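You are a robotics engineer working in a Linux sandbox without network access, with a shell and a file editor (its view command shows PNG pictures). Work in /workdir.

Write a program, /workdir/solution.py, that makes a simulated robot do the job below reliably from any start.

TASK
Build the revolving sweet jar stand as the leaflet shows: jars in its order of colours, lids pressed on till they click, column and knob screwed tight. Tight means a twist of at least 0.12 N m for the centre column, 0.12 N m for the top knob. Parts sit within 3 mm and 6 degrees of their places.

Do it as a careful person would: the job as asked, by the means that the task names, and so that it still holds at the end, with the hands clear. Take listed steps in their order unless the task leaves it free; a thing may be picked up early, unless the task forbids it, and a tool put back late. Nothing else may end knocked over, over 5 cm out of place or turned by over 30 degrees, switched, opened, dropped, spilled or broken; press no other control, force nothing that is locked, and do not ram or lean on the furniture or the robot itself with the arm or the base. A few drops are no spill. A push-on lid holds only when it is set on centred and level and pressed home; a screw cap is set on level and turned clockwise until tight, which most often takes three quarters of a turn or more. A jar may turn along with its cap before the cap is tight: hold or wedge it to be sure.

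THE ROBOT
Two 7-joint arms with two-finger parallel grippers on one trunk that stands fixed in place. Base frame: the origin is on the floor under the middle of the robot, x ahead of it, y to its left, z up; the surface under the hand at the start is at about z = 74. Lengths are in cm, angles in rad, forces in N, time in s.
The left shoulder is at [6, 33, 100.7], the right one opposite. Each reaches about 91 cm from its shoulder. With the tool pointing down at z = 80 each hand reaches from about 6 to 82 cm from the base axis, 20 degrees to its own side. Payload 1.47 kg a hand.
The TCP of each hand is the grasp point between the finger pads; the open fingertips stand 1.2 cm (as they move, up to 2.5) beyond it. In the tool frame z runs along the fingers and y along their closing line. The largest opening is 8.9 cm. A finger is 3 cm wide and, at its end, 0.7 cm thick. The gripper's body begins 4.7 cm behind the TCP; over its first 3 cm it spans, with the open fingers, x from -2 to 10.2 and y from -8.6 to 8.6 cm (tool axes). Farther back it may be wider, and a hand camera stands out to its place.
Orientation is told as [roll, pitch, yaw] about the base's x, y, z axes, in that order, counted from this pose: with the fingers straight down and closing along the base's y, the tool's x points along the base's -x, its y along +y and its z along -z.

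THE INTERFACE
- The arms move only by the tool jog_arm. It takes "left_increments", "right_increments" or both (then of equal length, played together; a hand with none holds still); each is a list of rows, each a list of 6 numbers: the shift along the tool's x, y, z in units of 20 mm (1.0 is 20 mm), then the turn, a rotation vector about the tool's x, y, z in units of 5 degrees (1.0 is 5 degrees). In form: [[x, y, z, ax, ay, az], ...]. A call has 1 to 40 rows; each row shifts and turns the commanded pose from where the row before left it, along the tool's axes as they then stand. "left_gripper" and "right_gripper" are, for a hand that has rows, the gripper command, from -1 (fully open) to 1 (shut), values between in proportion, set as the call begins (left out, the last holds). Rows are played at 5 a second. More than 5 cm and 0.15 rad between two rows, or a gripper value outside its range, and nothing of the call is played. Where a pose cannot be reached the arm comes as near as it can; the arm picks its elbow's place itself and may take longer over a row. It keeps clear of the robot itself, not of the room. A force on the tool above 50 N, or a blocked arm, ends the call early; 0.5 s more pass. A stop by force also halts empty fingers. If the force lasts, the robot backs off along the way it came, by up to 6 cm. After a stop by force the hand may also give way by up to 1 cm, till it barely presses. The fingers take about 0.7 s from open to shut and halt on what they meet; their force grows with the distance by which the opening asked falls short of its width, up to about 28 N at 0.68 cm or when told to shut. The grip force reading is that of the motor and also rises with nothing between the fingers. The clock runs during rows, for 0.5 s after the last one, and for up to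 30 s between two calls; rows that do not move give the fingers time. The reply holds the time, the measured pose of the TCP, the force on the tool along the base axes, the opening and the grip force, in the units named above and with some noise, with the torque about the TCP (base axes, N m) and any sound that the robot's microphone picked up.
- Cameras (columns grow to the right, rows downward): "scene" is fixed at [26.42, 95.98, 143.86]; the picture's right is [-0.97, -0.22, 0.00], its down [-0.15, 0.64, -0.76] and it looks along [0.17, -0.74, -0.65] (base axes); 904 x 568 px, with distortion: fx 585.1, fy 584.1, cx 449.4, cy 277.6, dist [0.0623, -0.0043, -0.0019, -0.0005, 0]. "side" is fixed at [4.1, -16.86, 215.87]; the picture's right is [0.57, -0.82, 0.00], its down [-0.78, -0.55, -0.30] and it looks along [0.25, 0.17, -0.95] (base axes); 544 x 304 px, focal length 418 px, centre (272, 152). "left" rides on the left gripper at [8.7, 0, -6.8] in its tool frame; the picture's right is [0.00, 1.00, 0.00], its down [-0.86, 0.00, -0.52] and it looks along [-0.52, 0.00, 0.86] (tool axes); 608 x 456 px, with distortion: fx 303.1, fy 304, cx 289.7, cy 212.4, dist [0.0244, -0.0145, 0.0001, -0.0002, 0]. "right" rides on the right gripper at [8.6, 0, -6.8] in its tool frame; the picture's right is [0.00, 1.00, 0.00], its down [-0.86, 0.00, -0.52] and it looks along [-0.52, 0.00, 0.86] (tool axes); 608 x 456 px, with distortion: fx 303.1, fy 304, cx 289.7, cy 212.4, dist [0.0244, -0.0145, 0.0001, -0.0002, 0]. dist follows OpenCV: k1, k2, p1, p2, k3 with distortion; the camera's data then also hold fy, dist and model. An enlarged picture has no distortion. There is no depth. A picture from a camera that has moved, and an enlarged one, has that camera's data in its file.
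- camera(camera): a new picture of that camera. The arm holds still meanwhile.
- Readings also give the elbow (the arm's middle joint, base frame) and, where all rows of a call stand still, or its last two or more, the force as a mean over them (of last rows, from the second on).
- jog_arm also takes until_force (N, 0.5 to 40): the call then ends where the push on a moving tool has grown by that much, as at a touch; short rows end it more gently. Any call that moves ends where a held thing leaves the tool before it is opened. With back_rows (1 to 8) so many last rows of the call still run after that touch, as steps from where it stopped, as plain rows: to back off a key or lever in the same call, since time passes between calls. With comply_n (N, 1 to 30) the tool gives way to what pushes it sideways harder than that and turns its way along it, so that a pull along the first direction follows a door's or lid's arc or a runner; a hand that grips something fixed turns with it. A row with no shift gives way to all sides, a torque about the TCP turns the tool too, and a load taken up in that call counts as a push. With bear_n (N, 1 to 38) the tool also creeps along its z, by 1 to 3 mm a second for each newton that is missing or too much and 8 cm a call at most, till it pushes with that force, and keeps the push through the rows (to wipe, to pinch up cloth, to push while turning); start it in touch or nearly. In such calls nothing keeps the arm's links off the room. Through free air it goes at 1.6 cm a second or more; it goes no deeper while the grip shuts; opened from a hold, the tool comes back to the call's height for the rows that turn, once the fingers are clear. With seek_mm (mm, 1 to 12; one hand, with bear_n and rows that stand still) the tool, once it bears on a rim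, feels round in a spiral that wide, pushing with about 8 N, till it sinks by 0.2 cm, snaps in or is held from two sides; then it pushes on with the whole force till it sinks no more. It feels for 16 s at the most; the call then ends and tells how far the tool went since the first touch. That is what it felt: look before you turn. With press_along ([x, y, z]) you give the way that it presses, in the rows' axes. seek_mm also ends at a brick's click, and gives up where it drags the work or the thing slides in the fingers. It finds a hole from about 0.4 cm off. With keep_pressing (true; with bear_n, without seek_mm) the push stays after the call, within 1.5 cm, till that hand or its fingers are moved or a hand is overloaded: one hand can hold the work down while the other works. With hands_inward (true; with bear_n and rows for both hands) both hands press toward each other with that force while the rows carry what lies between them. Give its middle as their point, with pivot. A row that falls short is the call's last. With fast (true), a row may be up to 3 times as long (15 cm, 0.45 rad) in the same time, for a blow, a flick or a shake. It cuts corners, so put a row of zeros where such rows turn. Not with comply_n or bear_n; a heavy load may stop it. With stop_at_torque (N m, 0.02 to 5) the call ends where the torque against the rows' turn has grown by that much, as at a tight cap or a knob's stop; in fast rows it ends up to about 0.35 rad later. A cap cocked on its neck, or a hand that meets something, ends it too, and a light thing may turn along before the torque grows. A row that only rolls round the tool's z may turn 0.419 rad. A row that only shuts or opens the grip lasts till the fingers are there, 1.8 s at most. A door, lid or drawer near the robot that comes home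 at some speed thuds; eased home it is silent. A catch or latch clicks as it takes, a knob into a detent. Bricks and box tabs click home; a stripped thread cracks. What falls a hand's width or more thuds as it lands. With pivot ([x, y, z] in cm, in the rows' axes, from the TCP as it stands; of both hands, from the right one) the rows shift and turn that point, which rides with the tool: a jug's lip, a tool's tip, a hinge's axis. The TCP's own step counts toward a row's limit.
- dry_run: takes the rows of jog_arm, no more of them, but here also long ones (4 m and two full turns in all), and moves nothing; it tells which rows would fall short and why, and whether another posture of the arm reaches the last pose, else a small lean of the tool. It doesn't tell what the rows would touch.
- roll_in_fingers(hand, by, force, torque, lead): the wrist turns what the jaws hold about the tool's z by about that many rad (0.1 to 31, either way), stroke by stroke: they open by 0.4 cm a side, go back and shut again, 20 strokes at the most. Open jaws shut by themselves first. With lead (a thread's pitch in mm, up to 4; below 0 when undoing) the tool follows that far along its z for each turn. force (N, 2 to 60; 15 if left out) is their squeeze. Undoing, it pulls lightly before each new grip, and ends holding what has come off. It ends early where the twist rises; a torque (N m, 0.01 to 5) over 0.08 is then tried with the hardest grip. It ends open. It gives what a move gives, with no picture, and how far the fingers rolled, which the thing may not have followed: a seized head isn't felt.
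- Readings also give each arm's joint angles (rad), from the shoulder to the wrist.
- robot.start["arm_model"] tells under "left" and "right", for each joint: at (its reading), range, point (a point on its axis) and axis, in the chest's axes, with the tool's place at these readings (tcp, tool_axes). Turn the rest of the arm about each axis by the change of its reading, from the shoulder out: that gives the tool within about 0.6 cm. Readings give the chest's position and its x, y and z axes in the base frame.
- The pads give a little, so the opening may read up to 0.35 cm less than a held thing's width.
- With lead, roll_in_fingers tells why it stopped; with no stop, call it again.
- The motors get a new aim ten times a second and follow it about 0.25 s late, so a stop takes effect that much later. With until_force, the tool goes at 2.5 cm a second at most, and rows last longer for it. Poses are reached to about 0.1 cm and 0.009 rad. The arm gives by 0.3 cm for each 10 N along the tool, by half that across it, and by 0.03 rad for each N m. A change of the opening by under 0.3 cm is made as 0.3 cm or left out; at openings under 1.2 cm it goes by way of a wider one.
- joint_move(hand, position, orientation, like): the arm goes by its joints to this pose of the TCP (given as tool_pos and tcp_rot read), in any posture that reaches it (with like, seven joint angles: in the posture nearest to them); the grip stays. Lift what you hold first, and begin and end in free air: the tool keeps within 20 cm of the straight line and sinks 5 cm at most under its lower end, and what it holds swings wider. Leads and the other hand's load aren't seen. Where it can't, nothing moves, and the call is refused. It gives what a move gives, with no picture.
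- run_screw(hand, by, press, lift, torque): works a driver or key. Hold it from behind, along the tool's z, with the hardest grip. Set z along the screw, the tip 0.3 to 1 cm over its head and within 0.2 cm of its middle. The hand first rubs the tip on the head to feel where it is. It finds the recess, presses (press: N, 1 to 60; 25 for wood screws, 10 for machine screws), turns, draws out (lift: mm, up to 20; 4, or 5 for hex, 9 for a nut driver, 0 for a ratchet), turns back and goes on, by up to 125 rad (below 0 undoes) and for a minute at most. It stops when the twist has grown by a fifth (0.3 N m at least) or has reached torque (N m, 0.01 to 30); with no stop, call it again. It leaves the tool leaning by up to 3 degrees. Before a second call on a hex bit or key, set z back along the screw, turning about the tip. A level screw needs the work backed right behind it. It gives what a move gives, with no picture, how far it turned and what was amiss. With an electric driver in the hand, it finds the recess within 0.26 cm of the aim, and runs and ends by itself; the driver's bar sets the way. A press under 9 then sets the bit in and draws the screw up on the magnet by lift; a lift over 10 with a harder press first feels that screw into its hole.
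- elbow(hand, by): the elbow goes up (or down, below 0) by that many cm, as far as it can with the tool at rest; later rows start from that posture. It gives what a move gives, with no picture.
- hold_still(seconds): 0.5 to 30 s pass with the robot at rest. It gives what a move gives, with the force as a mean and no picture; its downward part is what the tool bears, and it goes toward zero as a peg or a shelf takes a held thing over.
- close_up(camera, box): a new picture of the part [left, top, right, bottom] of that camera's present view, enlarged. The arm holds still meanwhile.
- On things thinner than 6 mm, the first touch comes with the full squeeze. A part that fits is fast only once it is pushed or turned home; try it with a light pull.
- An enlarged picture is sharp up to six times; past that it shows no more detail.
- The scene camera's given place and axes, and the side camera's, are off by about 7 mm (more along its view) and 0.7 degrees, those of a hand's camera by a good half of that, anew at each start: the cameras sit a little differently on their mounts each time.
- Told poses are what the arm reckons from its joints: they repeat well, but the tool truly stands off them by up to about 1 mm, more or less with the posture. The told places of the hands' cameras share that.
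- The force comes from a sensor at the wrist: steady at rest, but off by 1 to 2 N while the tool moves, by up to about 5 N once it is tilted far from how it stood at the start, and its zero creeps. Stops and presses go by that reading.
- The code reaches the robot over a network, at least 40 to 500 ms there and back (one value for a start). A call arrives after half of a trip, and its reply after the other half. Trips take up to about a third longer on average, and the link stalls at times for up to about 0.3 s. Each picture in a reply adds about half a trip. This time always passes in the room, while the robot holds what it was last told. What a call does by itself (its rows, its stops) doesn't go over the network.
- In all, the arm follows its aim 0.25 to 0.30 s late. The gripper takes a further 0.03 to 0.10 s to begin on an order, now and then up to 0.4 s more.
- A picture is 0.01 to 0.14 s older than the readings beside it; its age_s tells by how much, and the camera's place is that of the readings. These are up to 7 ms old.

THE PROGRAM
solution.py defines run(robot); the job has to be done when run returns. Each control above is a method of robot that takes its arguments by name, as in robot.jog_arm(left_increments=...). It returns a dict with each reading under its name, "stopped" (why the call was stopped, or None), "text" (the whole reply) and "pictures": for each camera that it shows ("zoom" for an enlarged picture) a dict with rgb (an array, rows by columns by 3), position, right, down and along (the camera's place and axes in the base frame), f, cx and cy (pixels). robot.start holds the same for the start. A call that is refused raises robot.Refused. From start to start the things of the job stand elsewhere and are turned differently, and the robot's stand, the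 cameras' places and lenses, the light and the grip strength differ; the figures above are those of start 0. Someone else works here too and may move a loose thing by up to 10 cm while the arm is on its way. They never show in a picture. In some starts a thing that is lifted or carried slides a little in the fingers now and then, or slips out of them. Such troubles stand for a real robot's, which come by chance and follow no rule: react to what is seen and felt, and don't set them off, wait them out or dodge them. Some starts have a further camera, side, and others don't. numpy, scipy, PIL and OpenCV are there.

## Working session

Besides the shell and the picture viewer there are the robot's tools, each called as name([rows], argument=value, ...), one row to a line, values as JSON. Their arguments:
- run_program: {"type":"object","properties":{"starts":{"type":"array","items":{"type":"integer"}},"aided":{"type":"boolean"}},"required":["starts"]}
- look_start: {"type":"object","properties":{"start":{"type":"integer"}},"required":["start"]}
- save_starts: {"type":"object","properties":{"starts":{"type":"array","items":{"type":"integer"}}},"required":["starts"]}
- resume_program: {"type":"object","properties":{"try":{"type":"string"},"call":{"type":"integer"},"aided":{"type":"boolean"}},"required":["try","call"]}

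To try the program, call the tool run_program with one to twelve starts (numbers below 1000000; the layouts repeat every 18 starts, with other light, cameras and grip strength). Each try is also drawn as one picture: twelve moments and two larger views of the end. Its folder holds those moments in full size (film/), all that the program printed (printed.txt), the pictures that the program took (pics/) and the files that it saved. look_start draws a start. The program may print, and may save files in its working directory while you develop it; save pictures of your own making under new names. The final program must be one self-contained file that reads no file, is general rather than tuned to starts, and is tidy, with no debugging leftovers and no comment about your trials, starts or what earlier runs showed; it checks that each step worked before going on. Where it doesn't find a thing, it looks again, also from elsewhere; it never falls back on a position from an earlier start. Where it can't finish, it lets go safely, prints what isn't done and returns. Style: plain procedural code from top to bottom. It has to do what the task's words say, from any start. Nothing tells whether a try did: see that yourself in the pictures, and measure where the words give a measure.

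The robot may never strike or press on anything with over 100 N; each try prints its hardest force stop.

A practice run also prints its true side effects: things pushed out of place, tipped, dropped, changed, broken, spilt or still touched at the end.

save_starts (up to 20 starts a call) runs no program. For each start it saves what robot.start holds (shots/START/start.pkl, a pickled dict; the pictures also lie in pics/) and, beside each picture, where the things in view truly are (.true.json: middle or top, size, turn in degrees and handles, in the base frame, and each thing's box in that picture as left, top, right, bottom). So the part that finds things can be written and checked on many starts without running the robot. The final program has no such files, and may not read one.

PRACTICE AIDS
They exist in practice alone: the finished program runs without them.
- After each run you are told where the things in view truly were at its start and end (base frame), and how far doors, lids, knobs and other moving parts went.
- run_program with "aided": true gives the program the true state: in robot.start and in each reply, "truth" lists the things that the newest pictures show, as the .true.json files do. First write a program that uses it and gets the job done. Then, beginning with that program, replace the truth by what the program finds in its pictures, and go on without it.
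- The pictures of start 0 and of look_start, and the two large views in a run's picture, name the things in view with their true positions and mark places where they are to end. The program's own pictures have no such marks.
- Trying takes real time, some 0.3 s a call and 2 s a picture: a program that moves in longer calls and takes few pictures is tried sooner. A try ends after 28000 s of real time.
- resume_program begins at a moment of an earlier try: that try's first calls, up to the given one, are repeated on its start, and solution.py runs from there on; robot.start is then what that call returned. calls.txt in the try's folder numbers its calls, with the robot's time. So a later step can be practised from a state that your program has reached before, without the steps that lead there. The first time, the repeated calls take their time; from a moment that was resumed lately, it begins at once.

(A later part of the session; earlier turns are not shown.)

```bash
cd /workdir && cat src/c_vision.py src/c_vision2.py
```

```text
# ---------------------------------------------------------------- pictures

def picture_axes(picture):
    u, _, vt = np.linalg.svd(np.array([picture['right'], picture['down'], picture['along']]))
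    return u @ vt


def plain_view(picture):
    """A picture without distortion, with its camera's told place."""
    rgb = np.ascontiguousarray(picture['rgb'][..., :3])
    if 'dist' in picture:
        lens = np.array([[picture['f'], 0, picture['cx']], [0, picture['fy'], picture['cy']], [0, 0, 1]])
        square = lens.copy()
        square[1, 1] = picture['f']
        rgb = cv2.undistort(rgb, lens, np.array(picture['dist'], float), None, square)
    return dict(rgb=rgb, f=picture['f'], c=np.array([picture['cx'], picture['cy']]), slopes={},
                C=np.array(picture['position'], float), A=picture_axes(picture))


def nudged(view, offset):
    """The view with its camera shifted and turned, both along the camera's own axes."""
    return dict(view, C=view['C'] + offset[:3] @ view['A'], A=turn(offset[3:]).T @ view['A'])


def project(view, points):
    d = (points - view['C']) @ view['A'].T
    return view['f'] * d[..., :2] / np.maximum(d[..., 2:], 0.5) + view['c']


def hand_view(hand, picture):
    """A hand camera's picture with the corrected camera, the tool's pose and where the fingers hide things."""
    arm, view = S[hand], plain_view(picture)
    R = view['A'].T @ arm['mount axes']
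    p = view['C'] - R @ arm['mount']
    view = dict(nudged(view, arm['offset']), p=p, R=R, hand=hand)
    view['fingers'] = np.zeros(view['rgb'].shape[:2], np.uint8)
    for box in finger_boxes(gap(hand)):
        corners = project(view, p + box @ R.T)
        cv2.fillConvexPoly(view['fingers'], cv2.convexHull(np.round(corners).astype(np.int32)), 1)
    return view


def finger_boxes(opening):
    """Corners of boxes round the fingers and their links, in the tool frame."""
    y, tip = opening / 2, tip_length(opening)
    sizes = [(1.7, y - .08, y + .8, tip + .05, tip - 5.0), (1.1, y + .5, y + 1.5, tip - 1.3, tip - 5.0),
             (1.5, y + .1, y + 3.0, tip - 4.2, tip - 6.2), (1.5, y + .5, y + 4.4, tip - 5.6, tip - 7.5)]
    return [np.array([(x, side * v, z) for x in (-w, w) for v in (y0, y1) for z in (z0, z1)])
            for w, y0, y1, z0, z1 in sizes for side in (1, -1)]


def look(hand, points=None, margin=0.0):
    """A new picture of a hand's camera: all of it, or enlarged to show these points and a margin."""
    if points is None:
        return hand_view(hand, S['robot'].camera(camera=hand)['pictures'][hand])
    arm = S[hand]
    p, R = pose(hand)
    camera = nudged(dict(arm['lens'], C=p + R @ arm['mount'], A=arm['mount axes'] @ R.T), arm['offset'])
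    pixels = project(camera, points)
    pad = margin * camera['f'] / np.linalg.norm(points.mean(0) - camera['C'])
    low, high = pixels.min(0) - pad, pixels.max(0) + pad
    frame = arm['lens']['size']
    size = frame * np.clip(((high - low) / frame).max(), 0.2, 0.98)
    corner = np.clip((low + high - size) / 2, 0, frame - size)
    box = [int(v) for v in (*corner, *(corner + size))]
    return hand_view(hand, S['robot'].close_up(camera=hand, box=box)['pictures']['zoom'])


def slopes(view, blur):
    """Gradients of brightness and hue, and the size that grain alone gives them."""
    if blur not in view['slopes']:
        logs = np.log(view['rgb'].astype(np.float32) + 12)
        tones = np.dstack([logs.mean(2), 2 * (logs[..., 0] - logs[..., 1]), 2 * (logs[..., 1] - logs[..., 2])])
        tones = cv2.GaussianBlur(tones, (0, 0), blur)
        gx, gy = (cv2.Sobel(tones, -1, i, 1 - i) * (blur * 2.5 / 8) for i in (1, 0))
        grain = float(np.percentile(np.linalg.norm(gx[::4, ::4], axis=2), 40))
        view['slopes'][blur] = gx, gy, max(grain, 0.008)
    return view['slopes'][blur]


def edge_weight(slope, grain):
    return np.clip((slope - 1.5 * grain) / (slope + 1.5 * grain + 0.03), 0, 1)


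def image_normals(view, points, tangents):
    pixels = project(view, points)
    along = unit(project(view, points + 0.01 * tangents) - pixels)
    return pixels, np.stack([along[:, 1], -along[:, 0]], 1)


def find_edges(view, points, tangents, reach):
    """For each model point the nearest clear edge across it: pixel, normal and weight."""
    gx, gy, grain = slopes(view, 1.2)
    pixels, normals = image_normals(view, points, tangents)
    steps = np.arange(-reach, reach + 0.1, 0.5)
    grid = (pixels[:, None] + steps[None, :, None] * normals[:, None]).astype(np.float32)
    slope = np.linalg.norm(cv2.remap(gx, grid, None, cv2.INTER_LINEAR) * normals[:, None, :1]
                           + cv2.remap(gy, grid, None, cv2.INTER_LINEAR) * normals[:, None, 1:], axis=2)
    inner = slope[:, 1:-1]
    merit = (inner > slope[:, :-2]) & (inner >= slope[:, 2:])
    merit = merit * edge_weight(inner, grain) * np.exp(-0.5 * (steps[1:-1] / (0.6 * reach)) ** 2)
    rows, best = np.arange(len(points)), merit.argmax(1) + 1
    a, b, c = (slope[rows, best + k] for k in (-1, 0, 1))
    weights = np.where(merit.max(1) > 0, edge_weight(b, grain), 0)
    offsets = np.where(weights > 0, steps[best] + 0.25 * (a - c) / np.minimum(a - 2 * b + c, -1e-6), 0)
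    return pixels + offsets[:, None] * normals, normals, weights


def edge_maps(view, blur):
    """How clear an edge each pixel has, for eight directions of its normal."""
    key = ('maps', blur)
    if key not in view['slopes']:
        gx, gy, grain = slopes(view, blur)
        xx, xy, yy = (gx * gx).sum(2), (gx * gy).sum(2), (gy * gy).sum(2)
        maps = []
        for angle in np.arange(8) * np.pi / 8:
            c, s = np.float32(np.cos(angle)), np.float32(np.sin(angle))
            across = np.sqrt(np.maximum(c * c * xx + 2 * c * s * xy + s * s * yy, 0))
            along = np.sqrt(np.maximum(s * s * xx - 2 * c * s * xy + c * c * yy, 0))
            maps.append(edge_weight(across, grain) * np.clip(1 - along / (across + 1e-6), 0, 1))
        view['slopes'][key] = np.array(maps)
    return view['slopes'][key]


def best_shift(view, points, tangents, reach, blur):
    """The shift in pixels, up to `reach`, that lays the model best on the picture's edges, and its merit."""
    maps, reach = edge_maps(view, blur), int(np.ceil(reach))
    pixels, normals = image_normals(view, points, tangents)
    bins = np.round(np.arctan2(normals[:, 1], normals[:, 0]) * 8 / np.pi).astype(int) % 8
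    total = np.zeros((2 * reach + 1, 2 * reach + 1), np.float32)
    rows, cols = maps.shape[1:]
    for (u, v), k in zip(np.round(pixels).astype(int) - reach, bins):
        u0, v0, u1, v1 = max(u, 0), max(v, 0), min(u + 2 * reach + 1, cols), min(v + 2 * reach + 1, rows)
        if u1 > u0 and v1 > v0:
            total[v0 - v:v1 - v, u0 - u:u1 - u] += maps[k, v0:v1, u0:u1]
    v, u = np.unravel_index(total.argmax(), total.shape)
    return np.array([u - reach, v - reach], float), float(total.max()) / len(points)


def hidden_by(part, points, eye):
    """Which of these points the part hides from the eye."""
    shape = SHAPES[part['kind']]
    if 'section' not in shape:
        corners = np.array(shape['profile']) * 100
        section = np.zeros((int(corners[:, 1].max()) + 3, int(corners[:, 0].max()) + 3), np.uint8)
        cv2.fillPoly(section, [np.round(corners + [0, 1]).astype(np.int32)], 1)
        shape['section'] = cv2.erode(section, np.ones((9, 9), np.uint8))
    section = shape['section']
    points, eye = (points - part['o']) @ part['R'], (eye - part['o']) @ part['R']
    steps = np.r_[np.arange(0.05, 1, 0.05), np.arange(1, 22, 0.15)]
    path = points[:, None] + steps[None, :, None] * unit(eye - points)[:, None]
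    r = np.minimum(np.hypot(path[..., 0], path[..., 1]) * 100 + 0.5, section.shape[1] - 1).astype(int)
    z = np.clip(path[..., 2] * 100 + 1.5, 0, section.shape[0] - 1).astype(int)
    return section[z, r].any(1)


def outline(view, part, others=()):
    """Points and tangents of the edges of a part that this view can show, in the base frame."""
    shape = SHAPES[part['kind']]
    eye = (view['C'] - part['o']) @ part['R']
    curves = [circle(r, z, int(16 + 22 * r ** 0.75)) for r, z in shape['circles']]
    curves += [circle(r, z, 48, middle) for middle in ring_offsets(part['kind']) for r, z in RING_CIRCLES]
    for r0, z0, r1, z1 in shape['sides']:
        cosine = (r0 + (r1 - r0) / (z1 - z0) * (eye[2] - z0)) / max(np.hypot(eye[0], eye[1]), 1e-6)
        if abs(cosine) < 0.9:
            for side in (1, -1):
                out = heading(bearing_of(eye) + side * np.arccos(cosine))
                curves.append(segment(r0 * out + z0 * EZ, r1 * out + z1 * EZ, int(3 + 4 * (z1 - z0))))
    points, tangents = joined(curves)
    points, tangents = part['o'] + points @ part['R'].T, tangents @ part['R'].T
    pixels = np.round(project(view, points)).astype(int)
    keep = ((pixels >= 4) & (pixels < np.array(view['rgb'].shape[1::-1]) - 4)).all(1)
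    keep[keep] = view['fingers'][pixels[keep, 1], pixels[keep, 0]] == 0
    for body in (part, *others):
        keep[keep] = ~hidden_by(body, points[keep], view['C'])
    return points[keep], tangents[keep]


def fit(view, part, shifts, turns=(), span=1.0, others=(), pivot=None):
    """Lays a part's edges on the picture.

    shifts and turns are the ways in which the part may have moved, each as long as it is likely to
    be; the first two shifts are searched `span` far. The result's score is the share of its edges seen.
    """
    shifts, turns = np.array(shifts, float), np.array(turns, float).reshape(-1, 3)
    pivot = middle_of(part) if pivot is None else pivot

    def moved(points, x):
        return (points - pivot) @ turn(x[len(shifts):] @ turns).T + pivot + x[:len(shifts)] @ shifts

    def placed(x):
        return dict(part, o=moved(part['o'], x), R=turn(x[len(shifts):] @ turns) @ part['R'])

    x = np.zeros(len(shifts) + len(turns))
    scale = view['f'] / np.linalg.norm(middle_of(part) - view['C'])
    for reach, blur in ((span * scale, 2.5), (min(span, 0.4) * scale, 1.2)):
        points, tangents = outline(view, placed(x), others)
        if len(points) < 15:
            return dict(part, score=0.0)
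        middle = points.mean(0)
        per_shift = (project(view, middle + 0.01 * shifts[:2]) - project(view, middle)).T / 0.01
        x[:2] += np.linalg.lstsq(per_shift, best_shift(view, points, tangents, reach, blur)[0], rcond=None)[0]
    for reach in (9, 6, 4, 3, 3):
        points, tangents = outline(view, placed(x), others)
        if len(points) < 15:
            return dict(part, score=0.0)
        edges, normals, weights = find_edges(view, points, tangents, reach)
        rest = (points - pivot - x[:len(shifts)] @ shifts) @ turn(x[len(shifts):] @ turns) + pivot

        def misses(x):
            return ((project(view, moved(rest, x)) - edges) * normals).sum(1)

        x = least_squares(lambda x: np.r_[weights * misses(x), x], x, loss='soft_l1', f_scale=reach / 4,
                          max_nfev=12).x
    score = float(np.mean(np.minimum(weights / 0.3, 1) * (np.abs(misses(x)) < 1.5)))
    return dict(placed(x), score=score)


def calibrate(hand):
    """Finds how a hand's camera truly sits on its mount, from the edges of the open fingers."""
    arm = S[hand]
    wide = S['robot'].camera(camera=hand)['pictures'][hand]
    size = np.array(wide['rgb'].shape[1::-1], float)
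    arm['lens'] = dict(f=wide['f'], c=np.array([wide['cx'], wide['cy']]), size=size)
    p, R = pose(hand)
    fingers = []
    for side, (left, right) in ((-1, (0.03, 0.46)), (1, (0.52, 0.95))):
        box = [int(v) for v in np.array([left, 0.5, right, 0.93]) * np.tile(size, 2)]
        view = plain_view(S['robot'].close_up(camera=hand, box=box)['pictures']['zoom'])
        view.update(C=(view['C'] - p) @ R, A=view['A'] @ R)
        flip = np.array([1, side, 1])
        fingers.append((view, *joined([segment(flip * a, flip * b, n) for a, b, n in FINGER_EDGES])))
    arm['mount'], arm['mount axes'] = view['C'], view['A']

    def refined(offset, targets):
        def misses(offset):
            return np.concatenate([w * ((project(nudged(view, offset), points) - edges) * normals).sum(1)
                                   for (view, points, _), (edges, normals, w) in zip(fingers, targets)])
        usual = np.array([0.3, 0.3, 0.5, 0.005, 0.005, 0.005])
        offset = least_squares(lambda x: np.r_[misses(x), 0.25 * x / usual], offset, loss='soft_l1',
                               f_scale=0.4, x_scale=usual, max_nfev=20).x
        return offset, misses(offset)

    tries = []
    for depth in (0.0, -0.8, 0.8):
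        offset, targets = np.array([0, 0, depth, 0, 0, 0.0]), []
        for view, points, tangents in fingers:
            view = nudged(view, offset)
            pixels, normals = image_normals(view, points, tangents)
            targets.append((pixels + best_shift(dark_only(view), points, tangents, 110, 2.5)[0], normals, 1.0))
        offset, _ = refined(offset, targets)
        for reach in (12, 8, 5, 3, 3):
            targets = [find_edges(nudged(dark_only(view), offset), points, tangents, reach)
                       for view, points, tangents in fingers]
            offset, misses = refined(offset, targets)
        seen = np.concatenate([w for _, _, w in targets]) > 0.4
        tries.append((float(np.mean(seen & (np.abs(misses) < 0.5))), offset))
    score, arm['offset'] = max(tries, key=lambda t: t[0])
    return score


def dark_only(view):
    """The view in grey with all that is light made even, so that the black fingers stand out."""
    if 'dark' not in view['slopes']:
        grey = view['rgb'].max(2)
        level = 0.8 * np.percentile(grey, 75)
        view['slopes']['dark'] = np.dstack([np.minimum(grey, level).astype(np.uint8)] * 3), {}
    rgb, cache = view['slopes']['dark']
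    return dict(view, rgb=rgb, slopes=cache)


# ---------------------------------------------------------------- finding things on the table

def laid_flat(view):
    """The picture as it lies on the table round the camera: spots, tones, hues and where it shows anything."""
    if 'flat' not in view['slopes']:
        steps = np.arange(-44, 44, CELL)
        x, y = np.meshgrid(round(view['C'][0]) + steps, round(view['C'][1]) + steps)
        spots = np.dstack([x, y, 0 * x + S['table']])
        pixels = project(view, spots).astype(np.float32)
        rgb = cv2.remap(view['rgb'], pixels, None, cv2.INTER_LINEAR)
        hidden = cv2.remap(view['fingers'] | (view['rgb'].max(2) == 0), pixels, None, cv2.INTER_NEAREST, borderValue=1)
        shown = cv2.dilate(hidden, disc(0.6)) == 0
        logs = cv2.GaussianBlur(np.log(rgb.astype(np.float32) + 8), (0, 0), 1.0)
        hues = logs[..., :2] - logs[..., 1:]
        arm = S[view['hand']]
        if 'table hue' not in arm:
            arm['table hue'] = commonest_hue(hues[shown & (np.hypot(x - x.mean(), y - y.mean()) < 30)])
        hues -= arm['table hue']
        light = logs.mean(2)
        bare = shown & (np.linalg.norm(hues, axis=2) < 0.09)
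        light -= np.median(light[bare]) if bare.any() else 0
        view['slopes']['flat'] = dict(spots=spots, rgb=rgb, slopes={}, shown=shown, hues=hues, light=light,
                                      bare=bare & (light > -0.7))
    return view['slopes']['flat']


def commonest_hue(hues):
    counts, *edges = np.histogram2d(*hues.T, bins=100, range=[(-1, 1), (-1, 1)])
    peak = np.unravel_index(cv2.GaussianBlur(counts, (0, 0), 1.5).argmax(), counts.shape)
    peak = np.array([edges[0][peak[0]], edges[1][peak[1]]])
    return np.median(hues[np.linalg.norm(hues - peak, axis=1) < 0.08], axis=0)


def disc(radius, hole=-1.0):
    steps = np.arange(-int(radius / CELL), int(radius / CELL) + 1) * CELL
    distance = np.hypot(*np.meshgrid(steps, steps))
    return ((distance <= radius) & (distance > hole)).astype(np.uint8)


def share(mask, kernel):
    return cv2.filter2D(mask.astype(np.float32), -1, kernel / np.float32(kernel.sum()))


def coloured(flat, colour):
    """Where the flat picture has this colour."""
    if colour == 'white':
        return flat['shown'] & (np.linalg.norm(flat['hues'] - HUES[colour], axis=2) < 0.12)
    names = [name for name in HUES if name != 'white']
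    along = flat['hues'] @ unit(np.array([HUES[name] for name in names])).T
    return flat['shown'] & (along.argmax(2) == names.index(colour)) & (along.max(2) > 0.25)


def roundness(flat, radius):
    """For each spot, how much of a circle of this radius round it lies on edges."""
    gx, gy, grain = slopes(flat, 1.2)
    xx, xy, yy = (gx * gx).sum(2), (gx * gy).sum(2), (gy * gy).sum(2)
    weight = edge_weight(np.sqrt(xx + yy), grain) * flat['shown'] / (xx + yy + 1e-9)
    steps = np.arange(-int(radius / CELL) - 3, int(radius / CELL) + 4) * CELL
    x, y = np.meshgrid(steps, steps)
    ring = np.exp(-0.5 * ((np.hypot(x, y) - radius) / (0.7 * CELL)) ** 2)
    angle = 2 * np.arctan2(y, x)
    return (cv2.filter2D(weight * (xx - yy), -1, ring * np.cos(angle) / ring.sum())
            + cv2.filter2D(weight * 2 * xy, -1, ring * np.sin(angle) / ring.sum()))


def likely_spots(view, kind, colour):
    """Spots on the table, as the camera sees them, that look like this part, each with its merit."""
    flat, shape, above = laid_flat(view), SHAPES[kind], view['C'][2] - S['table']
    radius, height = shape['patch'][:2] if colour else shape['circles'][0]
    radius *= above / (above - height)
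    if colour:
        mask = coloured(flat, colour)
        merit = (share(mask, disc(radius)) - share(mask, disc(radius + 2.5, radius + 1))) / shape['patch'][2]
    else:
        merit = 1.5 * roundness(flat, radius)
    around = disc(radius + 2.5, radius + 0.7)
    merit *= share(flat['bare'], around) > np.maximum(0.35 * share(flat['shown'], around), 0.15)
    peaks = (merit > 0.45) & (merit == cv2.dilate(merit, np.ones((15, 15), np.uint8)))
    return sorted(zip(merit[peaks], flat['spots'][peaks]), key=lambda found: -found[0])[:12]


def postures(kind):
    """The ways in which a part may rest."""
    if 'rings' in SHAPES[kind]:
        return [turn(EZ * a) for a in np.arange(12) * np.pi / 6 / SHAPES[kind]['rings'][0]]
    return [UPRIGHT] + [lying_axes(a) for a in np.arange(20) * np.pi / 10 if kind in ('column', 'knob')]


def fit_resting(view, part, span, others=()):
    turns = [0.15 * EZ] if 'rings' in SHAPES[part['kind']] or not upright(part) else []
    return fit(view, part, [EX, EY], turns, span, others)


def recognise(view, part, spot):
    """The part in the posture that fits best where the camera sees it over this spot."""
    shape, guesses = SHAPES[part['kind']], []
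    height = shape['patch'][1] if part['colour'] else shape['circles'][0][1]
    for R in postures(part['kind']):
        guess = resting(part, R, spot, height)
        level = guess['o'][2] + R[2, 2] * height
        guess = resting(part, R, view['C'] + (spot - view['C']) * (level - view['C'][2]) / (spot[2] - view['C'][2]), height)
        points, tangents = outline(view, guess)
        if len(points) >= 15:
            reach = 0.8 * view['f'] / np.linalg.norm(spot - view['C'])
            guesses.append((best_shift(view, points, tangents, reach, 1.2)[1], guess))
    guesses = [guess for _, guess in sorted(guesses, key=lambda g: -g[0])[:3]]
    return max([fit_resting(view, guess, 0.8) for guess in guesses] or [dict(part, score=0.0)], key=lambda p: p['score'])


def spot_missing(views):
    """Looks through these pictures for all parts whose places are not known."""
    things, sightings = S['things'], {}
    for name, kind, colour in PARTS:
        if name in things:
            continue
        if (kind, colour) not in sightings:
            found = []
            for view in views:
                for merit, spot in likely_spots(view, kind, colour):
                    part = recognise(view, thing(kind, spot, name=name, colour=colour), spot)
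                    slant = apart(spot, view['C']) / (view['C'][2] - S['table'])
                    if part['score'] > 0.45:
                        found.append(dict(part, merit=part['score'] + 0.5 * min(merit, 1) - 0.15 * slant))
            sightings[kind, colour] = sorted(found, key=lambda part: -part['merit'])
        wrong = [part for part in S['mistakes'] if part['kind'] == kind]
        for part in sightings[kind, colour]:
            if not any(overlap(part, other) for other in [*things.values(), *wrong]):
                things[name] = dict(part, name=name)
                break


def spot_leaflet(views):
    """Posts that enclose what is paper-white and stands behind the parts, leaning back from the robot."""
    x, y = np.meshgrid(np.arange(40, 105, 1.0), np.arange(-50, 95, 1.0))
    paper, bare = np.zeros(x.shape, bool), np.zeros(x.shape, bool)
    for view in views:
        flat = laid_flat(view)
        cells = ((np.dstack([x, y]) - flat['spots'][0, 0, :2]) / CELL).astype(np.float32)
        white = coloured(flat, 'white') & (flat['light'] > -0.6)
        paper |= cv2.remap(share(white, disc(1.5)), cells, None, cv2.INTER_NEAREST) > 0.5
        bare |= cv2.remap(share(flat['bare'], disc(1.5)), cells, None, cv2.INTER_NEAREST) > 0.6
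    for part in S['things'].values():
        bare |= np.hypot(x - part['o'][0], y - part['o'][1]) < radius_of(part['kind']) + 1.5
    paper = cv2.morphologyEx((paper & ~bare).astype(np.uint8), cv2.MORPH_CLOSE, np.ones((5, 5), np.uint8))
    paper = cv2.morphologyEx(paper, cv2.MORPH_OPEN, np.ones((7, 7), np.uint8))
    depth = np.cumsum(paper, axis=1)
    keep = (paper > 0) & (depth < 22) & (x % 2 == 0) & (y % 2 == 0)
    return np.column_stack([x[keep], y[keep], 0 * x[keep] + 1.4, S['table'] + np.minimum(2.0 * depth[keep], 28)])
```

```bash
cd /workdir && cat src/d_motion.py dev/debug.py dev/ehelp.py dev/lib.py
```

```text
# ---------------------------------------------------------------- moving

def act(control, **arguments):
    S['reply'] = getattr(S['robot'], control)(**arguments)
    return S['reply']


def pose(hand):
    angles = S['reply'][hand + '_tcp_rot']
    return np.array(S['reply'][hand + '_tool_pos'], float), Rotation.from_euler('xyz', angles).as_matrix() @ TOOL_DOWN


def gap(hand):
    return S['reply'][hand + '_finger_gap']


def force(hand):
    return np.array(S['reply'][hand + '_force'], float)


def aim(hand):
    """The pose last commanded, which the next rows start from; the measured one where they differ."""
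    p, R = pose(hand)
    told_p, told_R = S[hand].get('aim', (p, R))
    if np.linalg.norm(p - told_p) > 0.07 or np.linalg.norm(turn_between(R, told_R)) > 0.007:
        return p, R
    return told_p, told_R


def line(start, end, step, twist=0.14):
    """Poses evenly spaced from after `start` to `end`."""
    (pa, Ra), (pb, Rb) = start, end
    swing = turn_between(Ra, Rb)
    count = int(max(1, np.ceil(np.linalg.norm(pb - pa) / step), np.ceil(np.linalg.norm(swing) / twist)))
    return [(pa + (pb - pa) * t, turn(swing * t) @ Ra) for t in np.arange(1, count + 1) / count]


def follow(hand, poses, opening=None, **options):
    """Plays these poses, a row each. Returns why it stopped, or None."""
    if opening is not None:
        options[hand + '_gripper'] = float(np.clip(1 - 2 * opening / FULL_GAP, -1, 1))
    p, R = aim(hand)
    for first in range(0, len(poses), 40):
        rows = []
        for next_p, next_R in poses[first:first + 40]:
            shift, swing = (next_p - p) @ R / 2, turn_between(R, next_R) @ R / np.radians(5)
            rows.append([float(v) for v in (*shift, *swing)])
            p, R = next_p, next_R
        reply = act('jog_arm', **{hand + '_increments': rows}, **options)
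        S[hand]['aim'] = p, R
        if reply['stopped']:
            return reply['stopped']
    return None


def move(hand, p, R=None, step=2.5, **options):
    start = aim(hand)
    return follow(hand, line(start, (p, start[1] if R is None else R), step), **options)


def shift(hand, by, **options):
    return move(hand, aim(hand)[0] + by, **options)


def set_fingers(hand, opening):
    follow(hand, [aim(hand)], opening=opening)


def shoulder(hand):
    return S[hand]['shoulder']


def wrist(hand, p, R):
    """With the elbow up: the wrist's distance from the shoulder, and the last joint's angle."""
    axis, base = R[:, 2], shoulder(hand)
    behind = p - 24.7 * axis
    forearm = behind - (base + 28 * EZ + 0.1 * (behind - base))
    out = unit(forearm - axis * (forearm @ axis))
    roll = np.arctan2(np.cross(R[:, 0], out) @ axis, out @ R[:, 0])
    return float(np.linalg.norm(behind - 7.6 * out - base)), roll if hand == 'left' else -roll


def in_reach(hand, p, R):
    distance, roll = wrist(hand, p, R)
    return 18.0 < distance < 63.0 and abs(roll) < 2.65


def route(hand, end):
    """Poses to `end`, turning whichever way round keeps the last joint within its range."""
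    (pa, Ra), (pb, Rb) = aim(hand), end
    x, y, z, w = Rotation.from_matrix(Rb @ Ra.T).as_quat()
    short = wrap(2 * np.arctan2(z, w))
    lean = turn_between(Ra, turn(-short * EZ) @ Rb)
    joint = S['reply'][hand + '_joint angles'][6]
    routes = []
    for yaw in (short, short - np.sign(short) * 2 * np.pi):
        count = int(2 + max(np.linalg.norm(pb - pa) / 3.0, (abs(yaw) + np.linalg.norm(lean)) / 0.14))
        poses = [(pa + (pb - pa) * t, turn(yaw * t * EZ) @ turn(lean * t) @ Ra) for t in np.linspace(0, 1, count)]
        rolls = np.unwrap([joint] + [wrist(hand, p, R)[1] for p, R in poses])
        routes.append((abs(rolls[-1]), poses[1:]))
    return min(routes, key=lambda r: r[0])[1]


# ======================= DEV ONLY
import pickle, time
np.set_printoptions(suppress=True, linewidth=200, precision=2)
DBG = dict(n=0, calls=0, views=[])
_act, _fit, _hand_view = act, fit, hand_view
LOG = open('log.txt', 'w')
def log(*a): print('[%d|%.0fs]' % (DBG['calls'], S['reply']['time_s']), *a, file=LOG, flush=True)
class Counted:
    def __init__(s, r): s._r = r
    def __getattr__(s, n):
        v = getattr(s._r, n)
        if n in ('start', 'Refused'): return v
        def f(**k):
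            DBG['calls'] += 1
            return v(**k)
        return f
def act(control, **k):
    r = _act(control, **k)
    h = k.get('hand') or ('left' if 'left_increments' in k else 'right' if 'right_increments' in k else S.get('main', 'left'))
    skip = ('time_s', 'left_', 'right_', 'chest', 'left joints allow', 'right joints allow')
    extra = [l for l in r['text'].split('\n') if l and not l.startswith(skip)]
    opts = {a: b for a, b in k.items() if 'increments' not in a and a != 'hand'}
    log(control[:4], h[0], len(k.get(h + '_increments', [])), opts or '', r[h + '_tool_pos'], r[h + '_tcp_rot'], 'F', r[h + '_force'], 'T', r[h + '_ft_torque'], 'gap', r[h + '_finger_gap'], r[h + '_finger_force'], 'q7', r[h + '_joint angles'][6], 'el', round(r[h + '_elbow'][2]), extra or '')
    return r
def hand_view(hand, picture):
    v = _hand_view(hand, picture); v['call'] = DBG['calls']
    return v
def overlay(view, parts, others=()):
    im = view['rgb'][:, :, ::-1].copy()
    for part, col in parts:
        for u in project(view, outline(view, part, others)[0]):
            cv2.circle(im, tuple(int(a) for a in np.round(u * 8)), 7, col, -1, cv2.LINE_AA, 3)
    return im
def fit(view, part, shifts, turns=(), span=1.0, others=(), pivot=None):
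    r = _fit(view, part, shifts, turns, span, others, pivot)
    DBG['n'] += 1
    name = 'f%03d_c%d_%s' % (DBG['n'], view.get('call', 0), part['kind'].replace(' ', ''))
    log('fit', name, 'o', r['o'], 'd', r['o'] - part['o'], 'axis', r['R'][:, 2], 'yaw %.1f' % np.degrees(bearing_of(r['R'][:, 0])), 'score %.2f' % r['score'])
    im = overlay(view, [(r, (255, 0, 0))], others); cv2.putText(im, '%s %.2f' % (name, r['score']), (5, 20), 0, .6, (0, 0, 255), 2)
    cv2.imwrite(name + '.jpg', im, [cv2.IMWRITE_JPEG_QUALITY, 80])
    pickle.dump((dict({k: v for k, v in view.items() if k not in ('rgb', 'slopes', 'fingers')}, gap=gap(view['hand']), jpg=cv2.imencode('.jpg', view['rgb'], [cv2.IMWRITE_JPEG_QUALITY, 96])[1], fing=cv2.imencode('.png', view['fingers'])[1]), part, shifts, turns, span, others, pivot, r), open(name + '.pkl', 'wb'))
    return r
def truth(name=None):
    T = S['robot'].camera(camera='scene').get('truth', [])
    for t in T:
        if name and any(n in t['name'] for n in name): log('TRUTH', t['name'], t['centre'], t['yaw'], t['tilt'], t['foot_top_z'])
    return T
def begin(robot):
    S.clear(); S.update(robot=Counted(robot), reply=robot.start, left=dict(shoulder=np.array([6,33,100.7])), right=dict(shoulder=np.array([6,-33,100.7])), table=74.0, main='left')

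def goto(hand, p, R, opening=None):
    follow(hand, route(hand, (np.array(p, float), R)), opening=opening)
def loc(hand, part, span=1.0, z=False, turns=(), others=()):
    view = look(hand, hull_points(part), margin=span)
    return fit(view, part, [EX, EY] + ([0.3 * EZ] if z else []), turns, span=span, others=others)
def inhand(hand, part, others=()):
    p, R = pose(hand)
    view = look(hand, hull_points(part), margin=0.5)
    return fit(view, part, [0.3 * R[:, 0], 0.03 * R[:, 1], 0.3 * R[:, 2]], [0.03 * R[:, 1]], span=0.3, others=others)
def grab(hand, part, width, tip_z, R, opening=None):
    p = part['o'] + EZ * (tip_z + tip_length(width))
    move(hand, p + EZ * 2, R, opening=opening)
    move(hand, p, R, step=1.0)
    set_fingers(hand, 0)
    p, R = pose(hand)
    return (part['o'] - p) @ R, R.T @ part['R']
def held(hand, part, rel):
    p, R = pose(hand)
    return dict(part, o=p + R @ rel[0], R=R @ rel[1])

def fake_cal(h, off):
    wide = S['robot'].camera(camera=h)['pictures'][h]
    p, R = pose(h); v = plain_view(wide)
    S[h].update({'lens': dict(f=wide['f'], c=np.array([wide['cx'], wide['cy']]), size=np.array([608., 456])), 'mount': (v['C'] - p) @ R, 'mount axes': v['A'] @ R, 'offset': np.array(off)})
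import sys,os,glob,pickle,json
import numpy as np, cv2
SRC=''.join(open(f).read() for f in sorted(glob.glob('/workdir/src/*.py')))
exec(SRC)
np.set_printoptions(suppress=True, linewidth=200, precision=3)

def load_fit(f):
    v, *rest = pickle.load(open(f, 'rb'))
    v.update(rgb=cv2.imdecode(v['jpg'], 1), fingers=cv2.imdecode(v['fing'], 0), slopes={})
    return (v, *rest)
def layout(s):
    import re
    txt=open('/workdir/layouts.txt').read().split('== ')[1:][s%18]; out=[]
    for l in txt.split('\n')[1:]:
        m=re.match(r'\s+([a-z ]+) \[([^\]]*)\] \[[^\]]*\] (\S+) (\S+)',l)
        if m: out.append((m[1],np.array(eval('['+m[2]+']')),float(m[3]),float(m[4])))
    return out
```

View /workdir/start0/pics/000_scene.png

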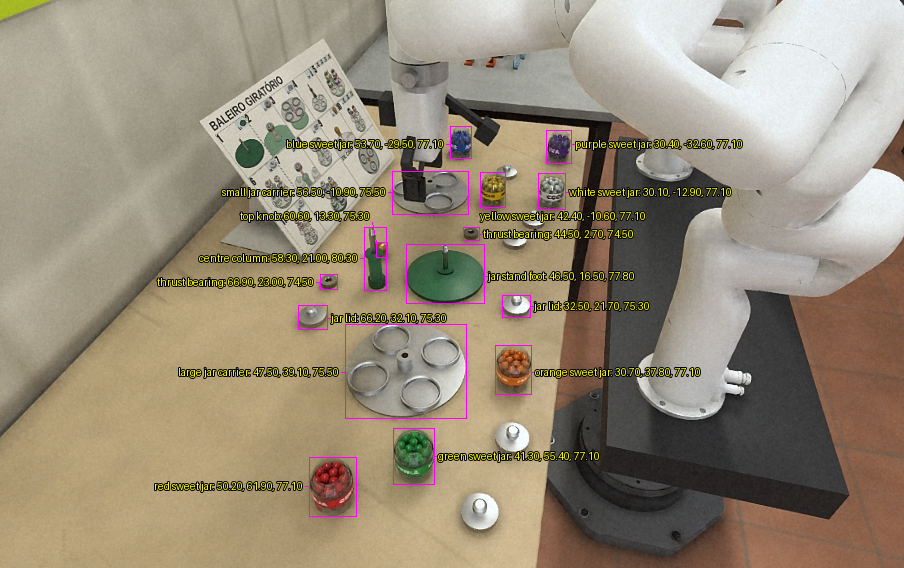

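```bash
cd /workdir && head -40 layouts.txt; cat dev/t_survey.py; ls runs; ls runs/015_start0; ls shots; cat dev/e11.py
```

```text
== 0 [47.72, 23.95, 100.04] [0.002, 0.0, 0.0] [43.42, -16.04, 106.06] [-0.002, -0.002, 0.0] [-0.02, -0.04, 100.7] [('scene', (568, 904, 3), 585.1, [26.42, 95.98, 143.86]), ('right', (456, 608, 3), 303.1, [34.82, -16.02, 112.82]), ('left', (456, 608, 3), 303.1, [39.02, 24.03, 106.78]), ('side', (304, 544, 3), 417.6, [4.1, -16.86, 215.87])]
    blue sweet jar [53.7, -29.5, 77.1] [5.2, 5.2, 6.2] -105.0 0 [74.0, 80.2] {}
    centre column [58.3, 21.0, 80.3] [3.2, 3.2, 12.6] -90.0 0 [74.0, 86.6] {}
    green sweet jar [41.3, 55.4, 77.1] [5.2, 5.2, 6.2] 166.0 0 [74.0, 80.2] {}
    jar lid [32.5, 21.7, 75.3] [4.7, 4.7, 2.6] 115.0 0 [74.0, 76.6] {}
    jar lid [66.2, 32.1, 75.3] [4.7, 4.7, 2.6] -67.0 0 [74.0, 76.6] {}
    jar stand foot [46.5, 16.5, 77.8] [14.4, 14.4, 7.6] -102.0 0 [74.0, 81.6] {}
    large jar carrier [47.5, 39.1, 75.5] [18.8, 18.8, 3.0] -96.0 0 [74.0, 77.0] {}
    orange sweet jar [30.7, 37.8, 77.1] [5.2, 5.2, 6.2] -112.0 0 [74.0, 80.2] {}
    purple sweet jar [30.4, -32.6, 77.1] [5.2, 5.2, 6.2] 35.0 0 [74.0, 80.2] {}
    red sweet jar [50.2, 61.9, 77.1] [5.2, 5.2, 6.2] 146.0 0 [74.0, 80.2] {}
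    small jar carrier [56.5, -10.9, 75.5] [17.0, 17.0, 3.0] 96.0 0 [74.0, 77.0] {}
    thrust bearing [44.5, 2.7, 74.5] [3.0, 3.0, 1.0] 79.0 0 [74.0, 75.0] {}
    thrust bearing [66.9, 23.0, 74.5] [3.0, 3.0, 1.0] -74.0 0 [74.0, 75.0] {}
    top knob [60.6, 13.3, 75.3] [2.8, 2.7, 3.5] -28.0 90 [74.0, 76.7] {}
    white sweet jar [30.1, -12.9, 77.1] [5.2, 5.2, 6.2] -152.0 0 [74.0, 80.2] {}
    yellow sweet jar [42.4, -10.6, 77.1] [5.2, 5.2, 6.2] -84.0 0 [74.0, 80.2] {}
== 1 [40.94, 21.6, 107.42] [0.002, 0.005, 0.002] [37.66, -10.71, 109.6] [0.0, 0.0, 0.0] [0.02, -0.0, 100.7] [('scene', (568, 904, 3), 765.1, [-18.09, 126.38, 166.17]), ('right', (456, 608, 3), 303.1, [29.06, -10.7, 116.36]), ('left', (456, 608, 3), 303.1, [32.3, 21.65, 114.21]), ('side', (304, 544, 3), 274.7, [17.58, 34.16, 192.4])]
    blue sweet jar [31.1, -21.4, 77.1] [5.2, 5.2, 6.2] -91.0 0 [74.0, 80.2] {}
    centre column [55.1, 21.0, 75.6] [3.2, 3.2, 12.6] 74.0 90 [74.0, 77.2] {}
    green sweet jar [28.1, 49.2, 77.1] [5.2, 5.2, 6.2] -69.0 0 [74.0, 80.2] {}
    jar lid [26.4, 39.6, 75.3] [4.7, 4.7, 2.6] 20.0 0 [74.0, 76.6] {}
    jar lid [65.1, 63.3, 75.3] [4.7, 4.7, 2.6] 121.0 0 [74.0, 76.6] {}
    jar stand foot [40.1, 21.6, 77.8] [14.4, 14.4, 7.6] -93.0 0 [74.0, 81.6] {}
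    large jar carrier [43.8, 46.4, 75.5] [18.8, 18.8, 3.0] -89.0 0 [74.0, 77.0] {}
    orange sweet jar [36.8, 61.8, 77.1] [5.2, 5.2, 6.2] -47.0 0 [74.0, 80.2] {}
    purple sweet jar [44.7, -17.0, 77.1] [5.2, 5.2, 6.2] 156.0 0 [74.0, 80.2] {}
    red sweet jar [26.0, 75.2, 77.1] [5.2, 5.2, 6.2] 38.0 0 [74.0, 80.2] {}
    small jar carrier [46.2, -0.5, 75.5] [17.0, 17.0, 3.0] -86.0 0 [74.0, 77.0] {}
    thrust bearing [55.7, -13.2, 74.5] [3.0, 3.0, 1.0] 59.0 0 [74.0, 75.0] {}
    thrust bearing [64.7, 35.5, 74.5] [3.0, 3.0, 1.0] 47.0 0 [74.0, 75.0] {}
    top knob [61.4, -5.5, 75.3] [2.8, 2.7, 3.5] 26.0 90 [74.0, 76.7] {}
    white sweet jar [45.0, -26.9, 77.1] [5.2, 5.2, 6.2] 75.0 0 [74.0, 80.2] {}
    yellow sweet jar [28.0, -5.1, 77.1] [5.2, 5.2, 6.2] -88.0 0 [74.0, 80.2] {}
== 2 [53.59, 32.61, 102.45] [0.0, -0.001, 0.0] [43.57, -15.63, 99.54] [0.0, 0.0, 0.0] [-0.01, -0.01, 100.69] [('scene', (568, 904, 3), 542.2, [63.0, -49.37, 167.84]), ('right', (456, 608, 3), 303.1, [34.95, -15.62, 106.33]), ('left', (456, 608, 3), 303.1, [44.9, 32.69, 109.19]), ('side', (304, 544, 3), 368.7, [25.92, 37.62, 194.95])]
    blue sweet jar [44.0, -11.1, 77.1] [5.2, 5.2, 6.2] 72.0 0 [74.0, 80.2] {}
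    centre column [70.6, 14.6, 75.6] [3.2, 3.2, 12.6] -136.0 90 [74.0, 77.2] {}
    green sweet jar [45.2, 51.2, 77.1] [5.2, 5.2, 6.2] -175.0 0 [74.0, 80.2] {}
    jar lid [41.0, 35.5, 75.3] [4.7, 4.7, 2.6] -116.0 0 [74.0, 76.6] {}
    jar lid [43.2, 64.5, 75.3] [4.7, 4.7, 2.6] 27.0 0 [74.0, 76.6] {}
exec(open('dev/lib.py').read())
import time
tops=[]
for d in sys.argv[1:]:
    s=int(d.split('start')[1].strip('/'))
    V=pickle.load(open(d+'/survey.pkl','rb'))['views']
    S.clear(); S.update(left={},right={},table=74.0,things={},mistakes=[])
    t=time.time(); spot_missing(V); LF=spot_leaflet(V); t=time.time()-t
    T=layout(s); msg=[]
    key={'foot':'foot','large carrier':'large','small carrier':'small','column':'column','knob':'knob','lid':'lid','bearing':'bearing'}
    for name,kind,colour in PARTS:
        p=S['things'].get(name)
        if not p: msg.append('MISSING '+name); continue
        c=[t_ for t_ in T if (key.get(kind) or colour) in t_[0]]; c=min(c,key=lambda t_:apart(t_[1],middle_of(p))); e=apart(c[1],middle_of(p))
        ang='' if upright(p) else ' a%.0f'%np.degrees(wrap(bearing_of(p['R'][:,2])-np.radians(c[2]-90)))
        msg.append('%s %.2f/%.2f%s%s'%(name[:3],p['score'],p['merit'],' ERR%.1f'%e if e>.5 and kind!='lid' else '',ang))
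    print(s,'%.0fs'%t,len(LF),' | '.join(msg))
    im=np.zeros((600,400,3),np.uint8); best=np.full((600,400),1e9)
    X,Y=np.meshgrid(10+np.arange(400)*.25,100-np.arange(600)*.25)
    for v in V:
        f=laid_flat(v); cells=((np.dstack([X,Y])-f['spots'][0,0,:2])/CELL).astype(np.float32)
        dd=np.hypot(X-v['C'][0],Y-v['C'][1])+1e6*(cv2.remap(f['shown'].astype(np.uint8),cells,None,0)==0); k=dd<best; best[k]=dd[k]; im[k]=cv2.remap(f['rgb'],cells,None,1)[k][:,::-1]
    for p in S['things'].values():
        for x,y,r,_ in posts(p): cv2.circle(im,(int((x-10)*4),int((100-y)*4)),int(r*4),(255,0,0),1)
    for x,y,r,z in LF: cv2.circle(im,(int((x-10)*4),int((100-y)*4)),1,(0,0,255),-1)
    tops.append(im)
while len(tops)%4: tops.append(0*tops[0])
cv2.imwrite('v/s.jpg',np.vstack([np.hstack(tops[i:i+4]) for i in range(0,len(tops),4)]))
002_start0
003_start0
004_start0
005_start0
006_start12
006_start25
006_start30
006_start7
007_start0
008_start0
009_start0
010_start0
011_start0
012_start0
013_start0
014_start0
015_start1
015_start2
015_start3
015_start4
015_start5
015_start6
015_start8
015_start9
016_start0
0
1
10
11
12
13
14
15
16
17
2
3
4
5
6
7
8
9
def run(robot):
    begin(robot)
    h = 'left'
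    fake_cal(h, [0.46463, 0.28242, -0.50131, 0.01155, 0.01029, -0.00408])
    set_fingers(h, 0)
    top = np.array([51.7, 20.45, 85.8])
    move(h, top + EZ * (tip_length(0) + 1.0))
    move(h, top + EZ * (tip_length(0) - 1.0), step=.2, until_force=3)
    for f in (12, 18, 24, 30, 36):
        follow(h, [aim(h)] * 8, bear_n=f)
        log([ (k, v) for k, v in S['reply'].items() if not k.startswith(('left_', 'right_', 'chest', 'text', 'truth'))])
        truth(['lid', 'red'])
    shift(h, 5 * EZ, opening=5)
    loc(h, thing('lid', top - 2.7 * EZ), z=True, span=.5)
    truth(['lid', 'red', 'large', 'foot'])ls: cannot access 'runs/015_start0': No such file or directory
```

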